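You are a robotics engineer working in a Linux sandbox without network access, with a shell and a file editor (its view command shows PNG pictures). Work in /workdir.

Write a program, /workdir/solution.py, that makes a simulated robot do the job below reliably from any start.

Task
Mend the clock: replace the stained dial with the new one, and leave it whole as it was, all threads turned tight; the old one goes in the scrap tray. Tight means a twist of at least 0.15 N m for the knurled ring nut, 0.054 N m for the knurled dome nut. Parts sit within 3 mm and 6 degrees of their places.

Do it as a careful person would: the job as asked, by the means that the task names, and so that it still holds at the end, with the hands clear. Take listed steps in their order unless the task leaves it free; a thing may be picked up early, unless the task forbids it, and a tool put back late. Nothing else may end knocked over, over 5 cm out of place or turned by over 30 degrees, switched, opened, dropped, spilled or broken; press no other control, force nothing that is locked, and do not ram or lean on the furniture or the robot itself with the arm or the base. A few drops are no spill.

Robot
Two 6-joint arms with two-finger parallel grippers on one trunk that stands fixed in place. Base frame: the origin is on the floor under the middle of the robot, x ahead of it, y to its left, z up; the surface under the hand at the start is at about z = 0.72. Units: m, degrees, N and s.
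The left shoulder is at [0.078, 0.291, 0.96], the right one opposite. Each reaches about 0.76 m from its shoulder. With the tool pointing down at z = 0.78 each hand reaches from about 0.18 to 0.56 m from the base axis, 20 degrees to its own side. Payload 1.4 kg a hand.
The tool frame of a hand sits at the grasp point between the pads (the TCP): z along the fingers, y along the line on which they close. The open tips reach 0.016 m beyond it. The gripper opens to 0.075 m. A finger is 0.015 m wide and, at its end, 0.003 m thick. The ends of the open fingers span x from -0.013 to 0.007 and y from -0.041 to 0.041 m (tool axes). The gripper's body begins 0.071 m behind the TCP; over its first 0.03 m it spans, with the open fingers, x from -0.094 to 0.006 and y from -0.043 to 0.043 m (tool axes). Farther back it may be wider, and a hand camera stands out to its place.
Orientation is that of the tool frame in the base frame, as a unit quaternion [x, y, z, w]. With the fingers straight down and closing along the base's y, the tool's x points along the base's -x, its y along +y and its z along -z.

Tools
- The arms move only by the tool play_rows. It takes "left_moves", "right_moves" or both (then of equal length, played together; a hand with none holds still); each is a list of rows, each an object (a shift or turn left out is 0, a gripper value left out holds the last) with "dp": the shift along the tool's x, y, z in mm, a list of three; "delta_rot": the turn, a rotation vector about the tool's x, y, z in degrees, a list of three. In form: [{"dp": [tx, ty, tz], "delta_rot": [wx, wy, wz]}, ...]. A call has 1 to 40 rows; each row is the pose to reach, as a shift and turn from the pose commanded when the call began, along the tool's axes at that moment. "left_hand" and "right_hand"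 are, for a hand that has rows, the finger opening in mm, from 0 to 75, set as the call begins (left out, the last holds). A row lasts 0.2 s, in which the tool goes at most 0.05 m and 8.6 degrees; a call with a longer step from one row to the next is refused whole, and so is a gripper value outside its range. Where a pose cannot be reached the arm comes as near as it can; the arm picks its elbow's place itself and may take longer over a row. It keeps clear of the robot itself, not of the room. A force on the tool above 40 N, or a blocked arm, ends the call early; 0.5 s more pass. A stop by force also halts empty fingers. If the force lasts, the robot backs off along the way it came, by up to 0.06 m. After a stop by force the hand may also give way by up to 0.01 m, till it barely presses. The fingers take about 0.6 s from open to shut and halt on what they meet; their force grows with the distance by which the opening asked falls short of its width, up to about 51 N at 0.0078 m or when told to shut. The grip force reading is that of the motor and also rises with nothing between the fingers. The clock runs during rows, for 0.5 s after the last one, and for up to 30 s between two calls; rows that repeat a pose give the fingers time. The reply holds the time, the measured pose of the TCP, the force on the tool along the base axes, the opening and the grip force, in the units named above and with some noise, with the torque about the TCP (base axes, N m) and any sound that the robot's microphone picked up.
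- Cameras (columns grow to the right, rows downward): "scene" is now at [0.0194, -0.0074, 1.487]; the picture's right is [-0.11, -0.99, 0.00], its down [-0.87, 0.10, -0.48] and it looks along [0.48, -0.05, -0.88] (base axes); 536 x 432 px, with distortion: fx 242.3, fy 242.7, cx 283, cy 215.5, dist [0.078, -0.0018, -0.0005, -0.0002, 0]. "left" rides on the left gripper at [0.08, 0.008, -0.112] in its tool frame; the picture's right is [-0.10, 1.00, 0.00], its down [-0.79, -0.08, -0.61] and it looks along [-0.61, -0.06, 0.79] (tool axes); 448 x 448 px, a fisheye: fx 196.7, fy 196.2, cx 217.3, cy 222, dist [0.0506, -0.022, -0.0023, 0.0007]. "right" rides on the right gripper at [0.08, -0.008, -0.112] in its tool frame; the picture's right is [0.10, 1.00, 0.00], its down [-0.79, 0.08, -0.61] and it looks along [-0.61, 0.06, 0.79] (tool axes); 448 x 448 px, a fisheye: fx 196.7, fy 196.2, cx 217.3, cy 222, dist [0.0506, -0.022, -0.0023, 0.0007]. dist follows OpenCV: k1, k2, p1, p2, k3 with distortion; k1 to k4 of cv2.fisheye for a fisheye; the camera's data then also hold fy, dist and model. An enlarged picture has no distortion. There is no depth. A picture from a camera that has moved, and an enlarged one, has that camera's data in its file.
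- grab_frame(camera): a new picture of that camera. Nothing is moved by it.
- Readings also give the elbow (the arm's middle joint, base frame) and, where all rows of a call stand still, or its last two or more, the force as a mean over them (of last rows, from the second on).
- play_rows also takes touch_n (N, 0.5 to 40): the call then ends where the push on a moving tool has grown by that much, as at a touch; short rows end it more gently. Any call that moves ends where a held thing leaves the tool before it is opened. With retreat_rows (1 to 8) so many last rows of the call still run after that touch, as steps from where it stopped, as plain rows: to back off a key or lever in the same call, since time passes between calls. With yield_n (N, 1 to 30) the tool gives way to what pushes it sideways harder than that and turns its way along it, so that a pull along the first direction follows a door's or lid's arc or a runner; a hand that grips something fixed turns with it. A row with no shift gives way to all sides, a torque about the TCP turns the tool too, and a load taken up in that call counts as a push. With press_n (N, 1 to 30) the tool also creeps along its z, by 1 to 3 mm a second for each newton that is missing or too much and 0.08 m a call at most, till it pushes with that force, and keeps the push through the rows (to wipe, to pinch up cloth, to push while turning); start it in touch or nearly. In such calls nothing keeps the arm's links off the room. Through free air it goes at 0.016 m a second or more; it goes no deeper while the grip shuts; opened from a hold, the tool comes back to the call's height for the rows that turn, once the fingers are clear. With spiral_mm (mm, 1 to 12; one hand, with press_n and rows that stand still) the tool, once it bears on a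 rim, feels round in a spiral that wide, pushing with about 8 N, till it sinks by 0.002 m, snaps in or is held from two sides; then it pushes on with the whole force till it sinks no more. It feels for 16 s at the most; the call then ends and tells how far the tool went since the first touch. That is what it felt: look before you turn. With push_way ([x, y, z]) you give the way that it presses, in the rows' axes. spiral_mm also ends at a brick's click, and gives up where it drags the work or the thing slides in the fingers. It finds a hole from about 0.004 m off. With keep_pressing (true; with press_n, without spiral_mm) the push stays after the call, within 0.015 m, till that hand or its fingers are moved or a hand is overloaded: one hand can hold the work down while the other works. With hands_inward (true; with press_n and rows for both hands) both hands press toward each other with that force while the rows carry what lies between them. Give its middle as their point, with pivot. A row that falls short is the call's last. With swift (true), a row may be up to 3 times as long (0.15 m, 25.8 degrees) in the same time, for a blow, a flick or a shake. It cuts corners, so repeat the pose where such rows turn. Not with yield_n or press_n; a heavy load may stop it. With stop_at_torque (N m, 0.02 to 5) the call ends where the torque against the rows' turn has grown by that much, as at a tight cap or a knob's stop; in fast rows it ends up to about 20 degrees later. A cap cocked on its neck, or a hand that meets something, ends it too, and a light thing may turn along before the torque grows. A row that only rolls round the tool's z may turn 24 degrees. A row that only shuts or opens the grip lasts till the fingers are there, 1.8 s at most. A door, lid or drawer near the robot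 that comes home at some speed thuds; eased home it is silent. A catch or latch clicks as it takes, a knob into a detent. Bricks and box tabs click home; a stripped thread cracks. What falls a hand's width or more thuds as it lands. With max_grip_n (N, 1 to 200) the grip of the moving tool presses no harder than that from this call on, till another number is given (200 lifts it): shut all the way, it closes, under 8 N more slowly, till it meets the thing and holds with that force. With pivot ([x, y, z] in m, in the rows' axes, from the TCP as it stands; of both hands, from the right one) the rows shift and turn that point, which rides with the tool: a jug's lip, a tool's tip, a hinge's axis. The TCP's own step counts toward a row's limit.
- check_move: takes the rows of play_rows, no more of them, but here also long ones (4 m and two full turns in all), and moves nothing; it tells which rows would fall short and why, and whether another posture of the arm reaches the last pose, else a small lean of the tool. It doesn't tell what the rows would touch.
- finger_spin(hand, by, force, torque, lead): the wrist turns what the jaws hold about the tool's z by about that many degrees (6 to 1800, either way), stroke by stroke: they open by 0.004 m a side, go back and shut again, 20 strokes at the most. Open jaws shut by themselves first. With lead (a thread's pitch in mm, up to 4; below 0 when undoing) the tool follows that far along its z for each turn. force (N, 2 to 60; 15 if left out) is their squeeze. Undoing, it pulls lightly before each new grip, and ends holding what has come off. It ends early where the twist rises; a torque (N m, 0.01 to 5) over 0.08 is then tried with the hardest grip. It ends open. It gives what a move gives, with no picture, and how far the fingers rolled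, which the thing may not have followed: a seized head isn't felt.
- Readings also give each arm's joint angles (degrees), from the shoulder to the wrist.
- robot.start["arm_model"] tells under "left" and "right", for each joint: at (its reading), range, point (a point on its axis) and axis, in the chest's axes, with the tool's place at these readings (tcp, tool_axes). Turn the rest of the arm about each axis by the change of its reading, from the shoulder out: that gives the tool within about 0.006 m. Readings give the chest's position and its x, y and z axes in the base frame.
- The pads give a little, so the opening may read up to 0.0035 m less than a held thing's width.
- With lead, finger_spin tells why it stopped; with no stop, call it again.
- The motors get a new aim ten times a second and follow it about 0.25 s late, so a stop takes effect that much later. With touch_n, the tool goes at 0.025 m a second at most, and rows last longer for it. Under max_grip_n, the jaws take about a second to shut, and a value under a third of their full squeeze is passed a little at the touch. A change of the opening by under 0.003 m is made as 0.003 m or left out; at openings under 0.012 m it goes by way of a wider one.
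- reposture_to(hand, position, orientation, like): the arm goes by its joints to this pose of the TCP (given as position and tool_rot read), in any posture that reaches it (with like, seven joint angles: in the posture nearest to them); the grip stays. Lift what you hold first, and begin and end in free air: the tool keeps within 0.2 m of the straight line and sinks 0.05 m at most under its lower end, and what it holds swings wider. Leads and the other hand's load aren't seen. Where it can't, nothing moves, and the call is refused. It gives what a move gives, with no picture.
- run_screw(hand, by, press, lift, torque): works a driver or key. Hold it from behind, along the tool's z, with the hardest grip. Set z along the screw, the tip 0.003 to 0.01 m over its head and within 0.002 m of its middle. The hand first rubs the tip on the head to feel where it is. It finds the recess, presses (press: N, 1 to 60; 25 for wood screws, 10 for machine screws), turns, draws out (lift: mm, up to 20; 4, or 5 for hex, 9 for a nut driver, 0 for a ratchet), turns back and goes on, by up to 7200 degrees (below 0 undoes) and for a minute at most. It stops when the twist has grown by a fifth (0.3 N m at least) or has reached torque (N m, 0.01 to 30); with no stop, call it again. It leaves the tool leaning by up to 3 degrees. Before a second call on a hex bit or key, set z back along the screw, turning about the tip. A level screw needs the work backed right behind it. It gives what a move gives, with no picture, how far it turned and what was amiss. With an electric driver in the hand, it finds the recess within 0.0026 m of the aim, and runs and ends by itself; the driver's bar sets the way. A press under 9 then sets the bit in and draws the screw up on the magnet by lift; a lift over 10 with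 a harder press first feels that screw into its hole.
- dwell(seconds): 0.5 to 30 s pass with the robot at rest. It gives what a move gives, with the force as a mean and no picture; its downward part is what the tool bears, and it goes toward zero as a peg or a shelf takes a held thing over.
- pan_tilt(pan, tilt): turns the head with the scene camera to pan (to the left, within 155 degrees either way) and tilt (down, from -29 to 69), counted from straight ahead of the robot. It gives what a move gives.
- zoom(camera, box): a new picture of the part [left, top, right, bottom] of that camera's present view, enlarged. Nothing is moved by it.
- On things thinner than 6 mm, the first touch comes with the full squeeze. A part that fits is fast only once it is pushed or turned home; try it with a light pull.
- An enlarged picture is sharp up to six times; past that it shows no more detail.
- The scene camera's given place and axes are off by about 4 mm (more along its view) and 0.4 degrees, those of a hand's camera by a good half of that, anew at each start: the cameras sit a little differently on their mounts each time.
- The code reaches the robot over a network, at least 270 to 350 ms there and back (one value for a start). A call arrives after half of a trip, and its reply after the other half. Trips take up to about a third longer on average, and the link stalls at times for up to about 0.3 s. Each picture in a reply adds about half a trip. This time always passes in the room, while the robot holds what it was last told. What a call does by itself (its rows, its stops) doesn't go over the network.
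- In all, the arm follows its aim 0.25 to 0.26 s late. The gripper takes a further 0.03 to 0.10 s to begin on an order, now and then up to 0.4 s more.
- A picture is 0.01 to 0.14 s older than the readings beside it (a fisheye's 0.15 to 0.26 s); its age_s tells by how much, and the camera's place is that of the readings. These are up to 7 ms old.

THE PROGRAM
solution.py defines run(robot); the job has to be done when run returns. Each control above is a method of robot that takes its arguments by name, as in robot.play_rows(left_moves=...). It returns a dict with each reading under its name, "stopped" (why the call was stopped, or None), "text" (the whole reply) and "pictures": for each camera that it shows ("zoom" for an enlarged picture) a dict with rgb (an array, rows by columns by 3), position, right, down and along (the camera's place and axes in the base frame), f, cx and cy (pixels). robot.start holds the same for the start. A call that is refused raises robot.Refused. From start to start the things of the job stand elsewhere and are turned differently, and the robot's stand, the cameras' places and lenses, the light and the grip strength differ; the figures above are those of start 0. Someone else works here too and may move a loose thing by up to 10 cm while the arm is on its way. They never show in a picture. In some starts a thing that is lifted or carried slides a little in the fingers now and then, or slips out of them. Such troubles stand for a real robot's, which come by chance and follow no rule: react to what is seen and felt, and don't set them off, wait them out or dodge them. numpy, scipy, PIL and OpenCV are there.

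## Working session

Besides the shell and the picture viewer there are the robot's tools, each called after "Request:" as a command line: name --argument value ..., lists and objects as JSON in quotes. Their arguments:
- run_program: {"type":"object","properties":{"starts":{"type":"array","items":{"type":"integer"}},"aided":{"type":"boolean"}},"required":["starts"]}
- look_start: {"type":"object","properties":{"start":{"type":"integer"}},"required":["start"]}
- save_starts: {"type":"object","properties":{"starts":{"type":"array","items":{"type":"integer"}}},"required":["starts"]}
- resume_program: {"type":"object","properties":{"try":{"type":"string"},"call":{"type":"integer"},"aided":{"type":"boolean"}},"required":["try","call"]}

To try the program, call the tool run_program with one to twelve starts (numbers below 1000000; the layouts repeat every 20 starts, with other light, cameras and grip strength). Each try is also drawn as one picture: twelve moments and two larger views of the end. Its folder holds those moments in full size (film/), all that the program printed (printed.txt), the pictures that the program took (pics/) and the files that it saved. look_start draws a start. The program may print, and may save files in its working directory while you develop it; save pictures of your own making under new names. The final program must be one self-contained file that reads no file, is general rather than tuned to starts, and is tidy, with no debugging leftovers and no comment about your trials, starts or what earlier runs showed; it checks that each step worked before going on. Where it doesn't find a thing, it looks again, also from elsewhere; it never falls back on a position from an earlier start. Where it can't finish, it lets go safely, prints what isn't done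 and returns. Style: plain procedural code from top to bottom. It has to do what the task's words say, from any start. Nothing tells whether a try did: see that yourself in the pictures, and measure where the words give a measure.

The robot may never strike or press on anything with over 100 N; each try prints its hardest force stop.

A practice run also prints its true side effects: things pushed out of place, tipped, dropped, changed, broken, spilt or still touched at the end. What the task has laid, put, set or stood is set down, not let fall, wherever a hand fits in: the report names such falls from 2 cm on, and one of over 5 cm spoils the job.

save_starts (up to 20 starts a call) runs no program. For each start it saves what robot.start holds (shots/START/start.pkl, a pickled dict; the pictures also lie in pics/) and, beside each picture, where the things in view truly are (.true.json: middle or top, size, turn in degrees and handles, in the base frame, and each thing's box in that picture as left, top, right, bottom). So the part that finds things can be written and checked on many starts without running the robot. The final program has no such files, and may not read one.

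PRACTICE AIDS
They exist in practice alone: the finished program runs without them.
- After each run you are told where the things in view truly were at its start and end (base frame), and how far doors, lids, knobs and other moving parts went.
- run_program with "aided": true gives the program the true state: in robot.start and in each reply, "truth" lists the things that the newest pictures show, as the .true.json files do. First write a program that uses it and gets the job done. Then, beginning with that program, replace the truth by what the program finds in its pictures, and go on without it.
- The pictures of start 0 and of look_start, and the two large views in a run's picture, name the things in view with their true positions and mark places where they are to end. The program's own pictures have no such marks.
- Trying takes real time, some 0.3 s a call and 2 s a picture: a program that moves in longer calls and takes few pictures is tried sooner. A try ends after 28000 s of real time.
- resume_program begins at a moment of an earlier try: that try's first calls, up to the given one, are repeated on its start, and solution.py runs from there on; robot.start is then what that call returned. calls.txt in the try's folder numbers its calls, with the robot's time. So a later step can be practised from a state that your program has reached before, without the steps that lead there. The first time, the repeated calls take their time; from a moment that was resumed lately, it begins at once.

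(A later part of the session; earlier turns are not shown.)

View /workdir/pics/a.png

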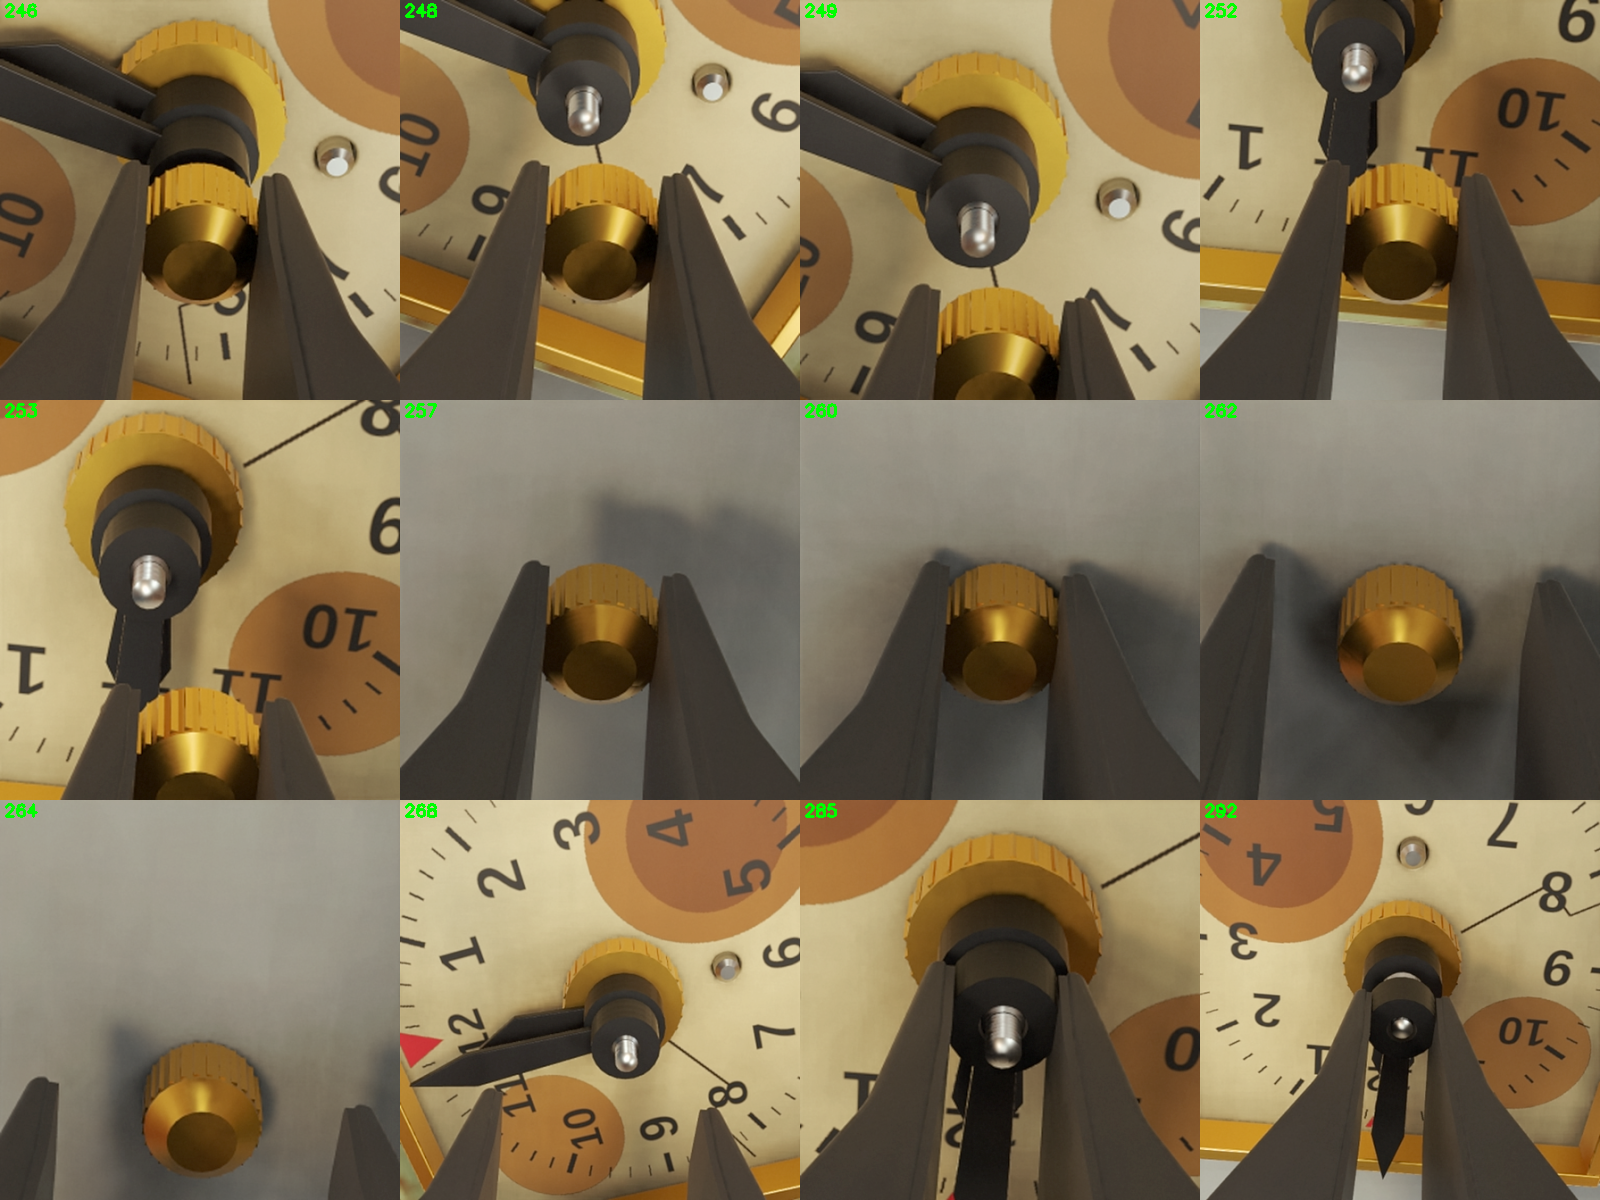

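```bash
cd /workdir; ls; ls dev runs; cat dev/p1_core.py
```

```text
dev
pics
runs
shots
solution.py
start0
dev:
D0.npy
a1.py
a2.py
a3.py
base0.py
base1.py
dev_hooks.py
e1.py
e2.py
e3.py
e4.py
e5.py
e6.py
e7.py
e8.py
e_common.py
kin0.py
mon.py
mont.py
off.py
p1_core.py
p2_vis.py
vis0.py
vis1.py

runs:
002_start1
003_start3
004_start2
005_start2
006_start2
007_start2
008_start2
009_start2
010_start2
010_start3
010_start5
011_start2
012_start2
"""Mend the onyx clock: swap the stained dial for the new one and put nuts and hands back."""
from types import SimpleNamespace

import cv2
import numpy as np
from numpy.linalg import inv, norm
from scipy.optimize import least_squares
from scipy.spatial.transform import Rotation
from scipy.special import erf

MM = 0.001
TABLE = 0.72
JOINTS = [0, 1, 3, 4, 5, 6]                                  # the moving ones of the seven read
SHAKE = np.radians([0.45, 1.2, -1.0, -0.8, 0.45, 0.55])      # about each joint's friction band

S = SimpleNamespace()


class Trouble(Exception):
    """A step can't be finished."""


# ---------------------------------------------------------------- frames

def frame(rotation=np.eye(3), origin=(0, 0, 0)):
    pose = np.eye(4)
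    pose[:3, :3], pose[:3, 3] = rotation, origin
    return pose


def shift(x=0.0, y=0.0, z=0.0):
    return frame(origin=(x, y, z))


def turn(x=0.0, y=0.0, z=0.0):
    """Rotation by a rotation vector in degrees."""
    return frame(Rotation.from_rotvec([x, y, z], degrees=True).as_matrix())


def twist(six):
    return frame(cv2.Rodrigues(np.array(six[:3], float))[0], six[3:6])


def apply(pose, points):
    return np.asarray(points, float) @ pose[:3, :3].T + pose[:3, 3]


def rotvec(matrix):
    return Rotation.from_matrix(matrix[:3, :3]).as_rotvec()


def wrap(degrees):
    return (degrees + 180) % 360 - 180


def heading(pose):
    """Direction of a frame's y axis about the vertical, 0 along the base's y, in degrees."""
    return np.degrees(np.arctan2(-pose[0, 1], pose[1, 1]))


def level(x, y, z, yaw=0.0):
    return shift(x, y, z) @ turn(z=yaw)


def blend(a, b, share):
    rotation = cv2.Rodrigues(rotvec(b[:3, :3] @ a[:3, :3].T) * share)[0] @ a[:3, :3]
    return frame(rotation, a[:3, 3] + (b[:3, 3] - a[:3, 3]) * share)


DOWN = frame(np.diag([-1.0, 1.0, -1.0]))      # fingers down, camera on the -x side
TIP = shift(1 * MM, 0, 16 * MM)               # middle of the fingers' flat ends, in the tool frame


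# ---------------------------------------------------------------- arms

def read_pose(reply, hand):
    return frame(Rotation.from_quat(reply[hand + "_tool_rot"]).as_matrix(), reply[hand + "_position"])


def camera_pose(picture):
    axes = np.array([picture["right"], picture["down"], picture["along"]]).T
    return frame(Rotation.from_matrix(axes).as_matrix(), picture["position"])


def make_arm(start, hand):
    """Kinematics and running state of one arm. All its poses are those of the finger ends."""
    model = start["arm_model"][hand]
    chest = np.array(start["chest position"])
    axes = np.array(model["axis"])[JOINTS]
    tool = frame(Rotation.from_matrix(np.array(model["tool_axes"]).T).as_matrix(), chest + model["tcp"])
    arm = SimpleNamespace(name=hand, zero=np.radians(model["at"])[JOINTS], rest=tool @ TIP,
                          limits=np.radians(model["range"])[JOINTS],
                          points=chest + np.array(model["point"])[JOINTS],
                          axes=axes / norm(axes, axis=1)[:, None])
    arm.q = arm.zero.copy()           # joint angles as read
    arm.aim = arm.zero.copy()         # joint angles as commanded
    arm.error = np.zeros(6)           # true joint angles less those read
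    arm.eye = inv(arm.rest) @ camera_pose(start["pictures"][hand])
    arm.gap = start[hand + "_finger_gap"]
    return arm


def forward(arm, q, with_jacobian=False):
    pose, axes, points = np.eye(4), [], []
    for axis, point, angle in zip(arm.axes, arm.points, q - arm.zero):
        axes.append(pose[:3, :3] @ axis)
        points.append(apply(pose, point))
        rotation = cv2.Rodrigues(axis * angle)[0]
        pose = pose @ frame(rotation, point - rotation @ point)
    pose = pose @ arm.rest
    if with_jacobian:
        return pose, np.vstack([np.cross(axes, pose[:3, 3] - np.array(points)).T, np.array(axes).T])
    return pose


def miss(goal, pose):
    return np.r_[goal[:3, 3] - pose[:3, 3], cv2.Rodrigues(goal[:3, :3] @ pose[:3, :3].T)[0].ravel()]


def inverse(arm, goal, seed):
    """Joint angles near the seed that give the goal, or None."""
    q = seed.copy()
    for _ in range(30):
        pose, jacobian = forward(arm, q, True)
        error = miss(goal, pose)
        if np.abs(error).max() < 2e-5:
            return q
        step = np.linalg.solve(jacobian.T @ jacobian + 1e-6 * np.eye(6), jacobian.T @ error)
        q += step * min(1.0, 0.5 / np.abs(step).max())
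    return None


def slack(arm, q):
    """Degrees left to the nearest joint limit."""
    return np.degrees(np.minimum(q - arm.limits[:, 0], arm.limits[:, 1] - q).min())


def where(arm):
    return forward(arm, arm.q + arm.error)


def call(name, **arguments):
    """Run a robot control and take over its readings."""
    reply = getattr(S.robot, name)(**arguments)
    if "left_position" in reply:
        S.reply = reply
        for arm in S.arms.values():
            q = np.radians(reply[arm.name + "_joint angles"])[JOINTS]
            pose, jacobian = forward(arm, q, True)
            weight = np.array([18, 18, 18, 1, 1, 1])
            rows = np.vstack([jacobian * weight[:, None], 1.6 * np.eye(6)])
            error = miss(read_pose(reply, arm.name) @ TIP, pose) * weight
            arm.q = q + np.linalg.lstsq(rows, np.r_[error, np.zeros(6)], rcond=None)[0]
            arm.gap = reply[arm.name + "_finger_gap"]
    return reply


def play(arm, path, gap=None, **options):
    """Command a list of joint angles as rows; gap is the finger opening in m."""
    if min(slack(arm, q) for q in path) < 0.3:
        raise Trouble("a pose is beyond the %s arm's reach" % arm.name)
    if gap is not None:
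        options[arm.name + "_hand"] = float(np.clip(gap / MM, 0, 75))
    for first in range(0, len(path), 40):
        origin = inv(forward(arm, arm.aim) @ inv(TIP))
        steps = [origin @ forward(arm, q) @ inv(TIP) for q in path[first:first + 40]]
        options[arm.name + "_moves"] = [{"dp": (step[:3, 3] / MM).tolist(),
                                         "delta_rot": np.degrees(rotvec(step)).tolist()} for step in steps]
        reply = call("play_rows", **options)
        arm.aim = path[first:first + 40][-1].copy()
        if reply["stopped"] or "out of reach" in reply["text"] or "press_n" in options or "yield_n" in options:
            arm.aim = arm.q.copy()
            break
    return reply


def line(arm, goals, step=30 * MM, spin=7.0, origin=None):
    """Commanded joint angles along straight lines through true poses."""
    q = (arm.aim if origin is None else origin) + arm.error
    pose, path = forward(arm, q), []
    for goal in goals:
        error = miss(goal, pose)
        count = int(max(1, np.ceil(norm(error[:3]) / step), np.ceil(np.degrees(norm(error[3:])) / spin)))
        for i in range(count):
            q = inverse(arm, blend(pose, goal, (i + 1) / count), q)
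            if q is None:
                raise Trouble("a pose is beyond the %s arm's reach" % arm.name)
            path.append(q - arm.error)
        pose = goal
    return path


def shake(q, strength=1.0):
    """A fading tremble about q, which leaves the joints in the middle of their friction bands."""
    return [q + SHAKE * strength * size * (-1) ** i for i, size in enumerate(np.linspace(1.9, 0.4, 14))] + [q]


def move(arm, *goals, gap=None, step=30 * MM, settle=False, **options):
    path = line(arm, goals, step)
    reply = play(arm, path + (shake(path[-1]) if settle else []), gap, **options)
    if settle:
        arm.aim += (arm.q - arm.aim) * (1.0 if settle == 1 else settle)
    return reply


def fingers(arm, gap, rows=4, **options):
    return play(arm, [arm.aim] * rows, gap, **options)
```

```bash
cd /workdir; cat dev/p2_vis.py; echo ------; cat dev/dev_hooks.py; echo ------; cat dev/e_common.py; echo -----; cat dev/e8.py; echo ----; cat dev/off.py; echo ----; cat dev/mon.py
```

```text
# ---------------------------------------------------------------- pictures

def project(picture, points):
    """Pixels of points given in the camera's frame."""
    points = np.atleast_2d(points)
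    model = picture.get("model")
    if model == "fisheye":
        radius = norm(points[:, :2], axis=1) + 1e-12
        angle = np.arctan2(radius, points[:, 2])
        flat = points[:, :2] * (angle * np.polyval([*picture["dist"][::-1], 1], angle ** 2) / radius)[:, None]
    else:
        flat = points[:, :2] / np.maximum(points[:, 2:], 1e-3)
    if model == "radial":
        k1, k2, p1, p2, k3 = picture["dist"]
        u, v = flat.T
        r2 = u * u + v * v
        gain = np.polyval([k3, k2, k1, 1], r2)
        flat = np.c_[u * gain + 2 * p1 * u * v + p2 * (r2 + 2 * u * u),
                     v * gain + p1 * (r2 + 2 * v * v) + 2 * p2 * u * v]
    return flat * [picture["f"], picture.get("fy", picture["f"])] + [picture["cx"], picture["cy"]]


def sample(picture, pose, points, image=None):
    """The picture's values at a grid of points, given in a frame whose pose in the camera is known."""
    pixels = project(picture, apply(pose, points.reshape(-1, 3))).astype(np.float32)
    pixels = np.clip(pixels, -9, 9999).reshape(points.shape[:-1] + (2,))
    return cv2.remap(picture["rgb"] if image is None else image, pixels[..., 0], pixels[..., 1],
                     cv2.INTER_CUBIC, borderMode=cv2.BORDER_REPLICATE)


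def grid(half, cell, z=0.0):
    """A square of points around the origin, x to the right and y up."""
    count = int(round(half / cell))
    steps = np.arange(-count, count + 1) * cell
    x, y = np.meshgrid(steps, -steps)
    return np.dstack([x, y, np.full_like(x, z)])


def ring(radius, z=0.0, count=24):
    angle = np.arange(count) * 2 * np.pi / count
    return np.c_[radius * np.cos(angle), radius * np.sin(angle), np.full(count, z)]


def zoom(camera, points):
    """An enlarged picture that holds these points of the camera's frame, or None if they are out of view."""
    whole = S.lenses[camera]
    size = np.array(whole["rgb"].shape[1::-1])
    pixels = project(whole, points)
    middle = (pixels.min(0) + pixels.max(0)) / 2
    half = np.maximum(np.ptp(pixels, axis=0) / 2, size / 16)
    low, high = np.maximum(middle - half, 0), np.minimum(middle + half, size)
    if (high - low).min() < 20:
        return None
    try:
        return call("zoom", camera=camera, box=[int(round(v)) for v in (*low, *high)])["pictures"]["zoom"]
    except S.robot.Refused:
        return None


# ---------------------------------------------------------------- the dial's pose from its print
# A dial's frame lies in the middle of its face, with y toward the 12 and z out of the face.

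def ink(grey, size):
    """How much darker than their surroundings thin marks are."""
    grey = grey.astype(np.float32)
    ground = cv2.morphologyEx(grey, cv2.MORPH_CLOSE, cv2.getStructuringElement(cv2.MORPH_ELLIPSE, (size, size)))
    return (ground - grey) / (ground + 20)


def draw_face():
    """Ticks, numerals and pin hole, at 0.5 mm a pixel."""
    face = np.zeros((1001, 1001), np.uint8)
    for minute in range(60):
        out = np.array([np.sin(minute * np.pi / 30), -np.cos(minute * np.pi / 30)])
        inner, width = (418, 7.5) if minute % 5 == 0 else (440, 2.5)
        side = np.array([out[1], -out[0]]) * width
        corners = 500 + np.array([out * inner + side, out * 470 + side, out * 470 - side, out * inner - side])
        cv2.fillConvexPoly(face, np.round(corners).astype(np.int32), 255)
        numeral = str(minute // 5 or 12) if minute % 5 == 0 else ""
        for i, digit in enumerate(numeral):
            x, y = 500 + out * 341 + [(i - (len(numeral) - 1) / 2) * 60 - 33, 36]
            cv2.putText(face, digit, (int(x), int(y)), cv2.FONT_HERSHEY_SIMPLEX, 3.3, 255, 13)
    cv2.circle(face, (500, 720), 32, 160, -1)
    return cv2.resize(face, (201, 201), interpolation=cv2.INTER_AREA).astype(np.float32) / 255


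FACE = draw_face()


def match_face(picture, pose, span, yaws, scales):
    """Search the print around a guess of the dial's pose in the camera; gives the best pose and its score."""
    cell = 0.5 * MM
    red = cv2.GaussianBlur(picture["rgb"][..., 0], (0, 0), max(0.3, 0.4 * cell * picture["f"] / norm(pose[:3, 3])))
    view = cv2.GaussianBlur(ink(sample(picture, pose, grid(0.05 + span, cell), red), 9), (0, 0), 1.6)
    face = cv2.GaussianBlur(FACE, (0, 0), 1.6)
    radius = norm(grid(0.05, cell), axis=2)
    best = (-1.0, 0, 1, (0, 0))
    for scale in scales:
        mask = ((radius > 0.017 * scale) & (radius < 0.0485 * scale)).astype(np.float32)
        spread = cv2.matchTemplate(view * view, mask, cv2.TM_CCORR)
        spread -= cv2.matchTemplate(view, mask, cv2.TM_CCORR) ** 2 / mask.sum()
        spread = np.sqrt(np.maximum(spread, 0) + 0.5)
        for yaw in yaws:
            pattern = cv2.warpAffine(face, cv2.getRotationMatrix2D((100, 100), float(yaw), scale), (201, 201))
            pattern = (pattern - (pattern * mask).sum() / mask.sum()) * mask
            _, score, _, at = cv2.minMaxLoc(cv2.matchTemplate(view, pattern / norm(pattern), cv2.TM_CCORR) / spread)
            best = max(best, (score, yaw, scale, at))
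    score, yaw, scale, at = best
    middle = (view.shape[0] - 201) / 2
    pose = pose @ level((at[0] - middle) * cell, (middle - at[1]) * cell, 0, yaw)
    pose[:3, 3] /= scale
    return pose, score


def peak(scores):
    """Height of the highest inner peak and its offset from the middle, to a fraction of a cell."""
    _, top, _, (x, y) = cv2.minMaxLoc(scores)
    if not (0 < x < scores.shape[1] - 1 and 0 < y < scores.shape[0] - 1):
        return 0.0, 0.0, 0.0
    dx, dy = (0.5 * (a - c) / (a - 2 * b + c - 1e-9) for a, b, c in (scores[y, x - 1:x + 2], scores[y - 1:y + 2, x]))
    return top, x + dx - (scores.shape[1] - 1) / 2, y + dy - (scores.shape[0] - 1) / 2


def fit_ticks(picture, guess, stiffness=3.0):
    """Refine a dial's pose in the camera on its ticks; gives the pose and how many ticks agree with it."""
    middle, cell, minute = 44.5 * MM, 0.15 * MM, np.pi / 30
    blur = 1.414 * max(0.25 * MM, 0.8 * norm(guess[:3, 3]) / picture["f"])

    def bar(at, low, high):
        return 0.5 * (erf((at - low * MM) / blur) - erf((at - high * MM) / blur))

    along, across = np.arange(-75, 76) * minute / 30 * middle, middle + np.arange(-26, 27) * cell
    group = np.outer(bar(across, 41.8, 47), bar(along, -0.75, 0.75))
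    for k in (-2, -1, 1, 2):
        group += np.outer(bar(across, 44, 47), bar(along - k * minute * middle, -0.25, 0.25))
    group = group.astype(np.float32)
    angles, radii = np.arange(-120, 1921) * minute / 30, middle + np.arange(-46, 47) * cell
    band = np.dstack([np.outer(radii, np.sin(angles)), np.outer(radii, np.cos(angles)), np.zeros((93, 2041))])
    red, pose = picture["rgb"][..., 0].astype(np.float32), guess
    for wide, high, single, tolerance in ((20, 18, False, 1.5), (14, 10, False, 0.7), (7, 6, True, 0.3), (5, 5, True, 0.3)):
        strip = ink(cv2.GaussianBlur(sample(picture, pose, band, red), (0, 0), 1.0), 21)
        model, seen, weight = [], [], []
        for k in range(1, 60) if single else range(5, 60, 5):
            pattern = group if not single else group[:, 62:89] if k % 5 == 0 else group[:, 92:119]
            column, reach = (k + 4) * 30, pattern.shape[1] // 2 + wide
            window = strip[20 - high:73 + high, column - reach:column + reach + 1]
            score, dx, dy = peak(cv2.matchTemplate(window, pattern, cv2.TM_CCOEFF_NORMED))
            if score > (0.72 if single else 0.5):
                angle, radius = (k + dx / 30) * minute, middle + dy * cell
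                model.append([middle * np.sin(k * minute), middle * np.cos(k * minute), 0])
                seen.append([radius * np.sin(angle), radius * np.cos(angle), 0])
                weight.append([1.0 if k % 5 == 0 else 0.6])
        if len(model) < 4:
            return guess, 0
        pixels = project(picture, apply(pose, seen))

        def residuals(six):
            trial = pose @ twist(six)
            return np.r_[((project(picture, apply(trial, model)) - pixels) * weight).ravel(),
                         miss(trial, guess)[3:] * stiffness]

        fit = least_squares(residuals, np.zeros(6), loss="cauchy", f_scale=tolerance, x_scale=[20, 20, 20, 1, 1, 1])
        pose = pose @ twist(fit.x)
    return pose, int((norm(fit.fun[:-3].reshape(-1, 2), axis=1) < 0.6).sum())


def track_dial(picture, guess, span):
    wide = span > 10 * MM
    pose, score = match_face(picture, guess, span, range(-9, 10, 3) if wide else (-3, 0, 3),
                             (0.94, 0.97, 1, 1.03, 1.06) if wide else (0.98, 1, 1.02))
    return fit_ticks(picture, pose) if score > 0.3 else (guess, 0)


def see_dial(arm, dial, span=8 * MM):
    """Pose of a dial in the frame of the finger ends, as the hand's camera sees it near the expected place."""
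    for reach in (span, 35 * MM):
        guess = inv(where(arm) @ arm.eye) @ dial
        picture = zoom(arm.name, apply(guess, ring(48 * MM + 0.7 * reach)))
        if picture is not None:
            pose, ticks = track_dial(picture, guess, reach)
            if ticks >= 15:
                S.picture = picture
                return arm.eye @ pose
    return None


def trust(arm, pose):
    """Take this as the true pose of the finger ends."""
    q = inverse(arm, pose, arm.q + arm.error)
    if q is not None:
        arm.error = q - arm.q


def look(arm, dial, span=8 * MM):
    """Correct the arm's reckoning on a dial whose place is known."""
    seen = see_dial(arm, dial, span)
    if seen is not None:
        trust(arm, dial @ inv(seen))
    return seen is not None


def find_finger_end(arm, picture, side):
    """Where the inner front corner of an open finger's end appears in the plane of the ends, or None."""
    cell, half = 0.1 * MM, 18 * MM
    corner = np.array([6 * MM, side * arm.gap / 2, 0])
    points = grid(half, cell)[..., [1, 0, 2]] * [1, side, 1]       # front at the top, inner face at the left
    light = np.log(sample(picture, inv(arm.eye) @ shift(*corner), points).max(axis=2) + np.float32(10))
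    light = cv2.GaussianBlur(light, (0, 0), 1.5)
    darker_x, darker_y = (np.clip(-cv2.Sobel(light, cv2.CV_32F, *axis), -0.5, 0.5) for axis in ((1, 0), (0, 1)))
    slope = 0.305 + (arm.gap / 2 + 3 * MM - side * arm.eye[1, 3]) / (73 * MM)
    edges = [(darker_x, [(row, 0) for row in range(12, 80, 2)]),
             (darker_y, [(0, column) for column in range(14, 27, 2)]),
             ((darker_y * slope - darker_x) / np.hypot(1, slope),
              [(row, int(round(28 + row * slope))) for row in range(10, 60, 2)])]
    inner, front, outer = (np.mean([image[100 + r:261 + r, 100 + c:261 + c] for r, c in spots], axis=0)
                           for image, spots in edges)
    score, dx, dy = peak(np.cbrt(np.maximum(inner, 0) * np.maximum(front, 0) * np.maximum(cv2.dilate(outer, np.ones((5, 5))), 0)))
    S.dbg = score
    return corner + [-dy * cell, side * dx * cell, 0] if score > 0.12 else None


def see_finger_end(arm, side):
    picture = zoom(arm.name, apply(inv(arm.eye) @ shift(3 * MM, side * arm.gap / 2), ring(12 * MM)))
    return None if picture is None else find_finger_end(arm, picture, side)


def calibrate_eye(arm):
    """Find where the hand's camera truly sits, from the ends of the wide open fingers."""
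    corners = [see_finger_end(arm, side) for side in (1, -1)]
    if corners[0] is None or corners[1] is None:
        return False
    scale = norm(corners[0] - corners[1]) / arm.gap
    camera = arm.eye[:3, 3]
    front = camera + (np.mean(corners, axis=0) - camera) / scale
    correction = [6 * MM, 0, 0] - front
    print('eye', arm.name, np.array(corners) / MM, scale, correction / MM)
    if norm(correction) > 9 * MM:
        return False
    arm.eye = shift(*correction) @ arm.eye
    return True
------


# ======== dev only
import pickle, json, os, sys, traceback, copy
np.set_printoptions(precision=2, suppress=True, linewidth=200)
LOG=[]
_call=call
def snapshot():
    return copy.deepcopy({k:v for k,v in vars(S).items() if k not in ('robot','lenses','picture','reply','dbg')})
def call(name, **kw):
    r=_call(name,**kw)
    S.n=getattr(S,'n',0)+1
    LOG.append((name,copy.deepcopy(kw),r,snapshot(),[f.name for f in traceback.extract_stack()[:-1] if f.filename.endswith('solution.py')][2:]))
    if 'left_position' in r:
        ex=[l for l in r['text'].split('\n') if not l.startswith(('left_','right_','chest','head','time_s')) and 'joints allow' not in l]
        if ex: print('   [%d %s t=%.0f]'%(S.n,name,r['time_s']),ex)
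    return r
def checkpoint(name):
    print('== checkpoint',name,'call',S.n)
    d=snapshot(); d['lenses']=S.lenses; d['reply']=S.reply
    pickle.dump(d,open('ck_%s.pkl'%name,'wb'))
def restore(robot,path):
    vars(S).update(pickle.load(open(path,'rb'))); S.robot=robot
def truth(name,r=None):
    for t in (r or S.reply).get('truth',[]):
        if t['name']==name and 'centre' in t: return t
def st(arm,tag='',ref=None):
    ref=S.clock if ref is None else ref
    P=inv(ref)@where(arm); r=S.reply
    print('%-10s n=%d t=%.0f'%(tag,S.n,r['time_s']),'tip',P[:3,3]/MM,'z',np.degrees(P[:2,2]),'yaw %.1f'%wrap(heading(P)-90),'gap %.1f'%(arm.gap/MM),'grip',r[arm.name+'_grip_force'],'F',r[arm.name+'_force'],'Tz',r[arm.name+'_torque'][2])
def run(robot):
    try: main(robot)
    finally:
        pickle.dump(LOG,open('log.pkl','wb'))
def begin(robot):
    S.robot=robot; S.reply=robot.start; S.lenses=robot.start['pictures']; S.n=0
    S.arms={h:make_arm(robot.start,h) for h in ('left','right')}
    LOG.append(('start',{},robot.start,snapshot(),[]))
def snap(arm,half=22*MM,at=(0,0,0)):
    return zoom(arm.name,apply(inv(arm.eye)@shift(*at),np.vstack([ring(half,-8*MM),ring(half,8*MM)])))
------
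def hub(z,x=0,y=0,yaw=0): return S.clock@level(x,y,z,90+yaw)@DOWN
def servo(arm,G,tol=(1,1,0.8),tries=6):
    for k in range(tries):
        move(arm,G,settle=1 if k==0 else 0.6,step=10*MM); look(arm,S.clock); st(arm,'servo')
        if (np.abs(miss(G,where(arm))[:3])<np.array(tol)*MM).all(): break
def tr(name): 
    for e in LOG[::-1]:
        t=truth(name,e[2])
        if t: print('   ',name,t['centre'],t['yaw'],t['tilt'],t['foot_top_z']); return
def arc(arm,z0,z1,y0,y1,n=None):
    n=n or int(abs(y1-y0)/7)+1
    return [hub(z0+(z1-z0)*s,yaw=y0+(y1-y0)*s) for s in np.arange(1,n+1)/n]
-----
def main(robot):
    restore(robot,'/workdir/runs/011_start2/ck_domeoff.pkl'); L,R=S.arms['left'],S.arms['right']
    y0,y1=-70,110
    move(R,hub(0.04,yaw=y0)); look(R,S.clock); st(R)
    z=29*MM
    for k in range(8):
        servo(R,hub(z,yaw=y0),tol=(1.2,1.2,1))
        fingers(R,0,max_grip_n=20,rows=5); look(R,S.clock); st(R,'shut')
        z0=(inv(S.clock)@where(R))[2,3]
        move(R,*arc(R,z,z+10*MM,y0,y1)); look(R,S.clock); st(R,'turned'); tr('knurled dome nut')
        if (inv(S.clock)@where(R))[2,3]>z0+3*MM: break
        move(R,hub(z,yaw=y1),step=6*MM)
        fingers(R,36*MM); z+=0.35*MM
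        move(R,*arc(R,z+5*MM,z+5*MM,y1,y0)); look(R,S.clock)
    snap(R)
    move(R,hub(0.06,yaw=y1),step=5*MM); snap(R); snap(R,at=(0,0,0.03)); move(R,hub(0.06,yaw=0)); look(R,S.clock); st(R); snap(R); snap(R,at=(0,0,0.03))
    checkpoint('domeoff')
    move(R,hub(0.06,0.125,-0.04)); move(R,hub(-0.01,0.125,-0.04)); look(R,S.clock); st(R); snap(R)
    move(R,hub(-0.05,0.125,-0.04),step=2*MM,touch_n=3); look(R,S.clock); st(R); snap(R); tr('knurled dome nut')
    fingers(R,30*MM); snap(R);  move(R,hub(0.0,0.125,-0.04),step=10*MM); snap(R,at=(0,0,0.03)); tr('knurled dome nut')
    move(R,hub(0.06,0.125,-0.04)); move(R,hub(0.06,yaw=70));  look(R,S.clock); snap(R,35*MM,at=(0,0,0.04)); move(R,hub(0.045)); look(R,S.clock)
    servo(R,hub(18*MM))
    checkpoint('minute')
    fingers(R,0,max_grip_n=40,rows=5); look(R,S.clock); st(R,'shut'); snap(R)
    for k in range(1,14):
        move(R,hub(18*MM+k*7*MM),step=3*MM); look(R,S.clock); st(R,'pull'); print(np.degrees(R.aim-R.q)); tr('minute hand'); tr('onyx clock case')
        if (inv(S.clock)@where(R))[2,3]>24*MM or (miss(where(R),S.clock)[2]>30*MM): break
    snap(R,35*MM)
----
import glob,pickle,os
for f in sorted(glob.glob('/workdir/dev/p[0-9]_*.py')): exec(compile(open(f).read(),f,'exec'))
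np.set_printoptions(precision=2, suppress=True, linewidth=200)
def load(n):
    d=glob.glob('/workdir/runs/%03d_*'%n)[0]
    return pickle.load(open(d+'/log.pkl','rb'))
def ent(L,n): return [e for e in L if e[3].get('n')==n][0]
def pic(e): return list(e[2]['pictures'].values())[0]
def show(img,name='a'):
    if isinstance(img,list):
        h=max(i.shape[0] for i in img); img=np.hstack([np.pad(i if i.ndim==3 else np.dstack([i]*3),((0,h-i.shape[0]),(0,2),(0,0))) for i in img])
    img=np.clip(img,0,255).astype(np.uint8)
    cv2.imwrite(f'/workdir/pics/{name}.png',img[...,::-1] if img.ndim==3 else img)
def gridlines(im,step):
    im=im.copy(); im[::step]=im[::step]*0.5+[0,127,0]; im[:,::step]=im[:,::step]*0.5+[0,127,0]; return im
----
# usage: mon.py run cols width call numbers...  (pictures by call index in log)
import sys,pickle,glob,cv2,numpy as np
d=glob.glob('/workdir/runs/%03d_*'%int(sys.argv[1]))[0] if sys.argv[1].isdigit() else sys.argv[1]
L=pickle.load(open(d+'/log.pkl','rb')); cols,w=int(sys.argv[2]),int(sys.argv[3])
P={(e[3].get('n',0)):(e,p) for e in L for p in e[2].get('pictures',{}).values()}
sel=[]
for a in sys.argv[4:]:
    if a.isdigit(): sel.append(int(a))
    elif '-' in a and a[0].isdigit(): lo,hi=map(int,a.split('-')); sel+=[k for k in P if lo<=k<=hi]
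    else: sel+=[k for k,(e,p) in P.items() if a in e[4]]
ims=[]
for k in sel:
    if k not in P: continue
    im=P[k][1]['rgb']; s=w/max(im.shape[:2]); im=cv2.resize(im,None,fx=s,fy=s,interpolation=cv2.INTER_AREA if s<1 else cv2.INTER_CUBIC)
    im=(255*(im/255.)**0.8).astype(np.uint8)
    c=np.zeros((w,w,3),np.uint8); c[:im.shape[0],:im.shape[1]]=im[:w,:w]; cv2.putText(c,str(k),(4,16),0,0.55,(0,255,0),2); ims.append(c)
cols=min(cols,len(ims))
while len(ims)%cols: ims.append(np.zeros_like(ims[0]))
cv2.imwrite('/workdir/pics/a.png',np.vstack([np.hstack(ims[i:i+cols]) for i in range(0,len(ims),cols)])[...,::-1])
```

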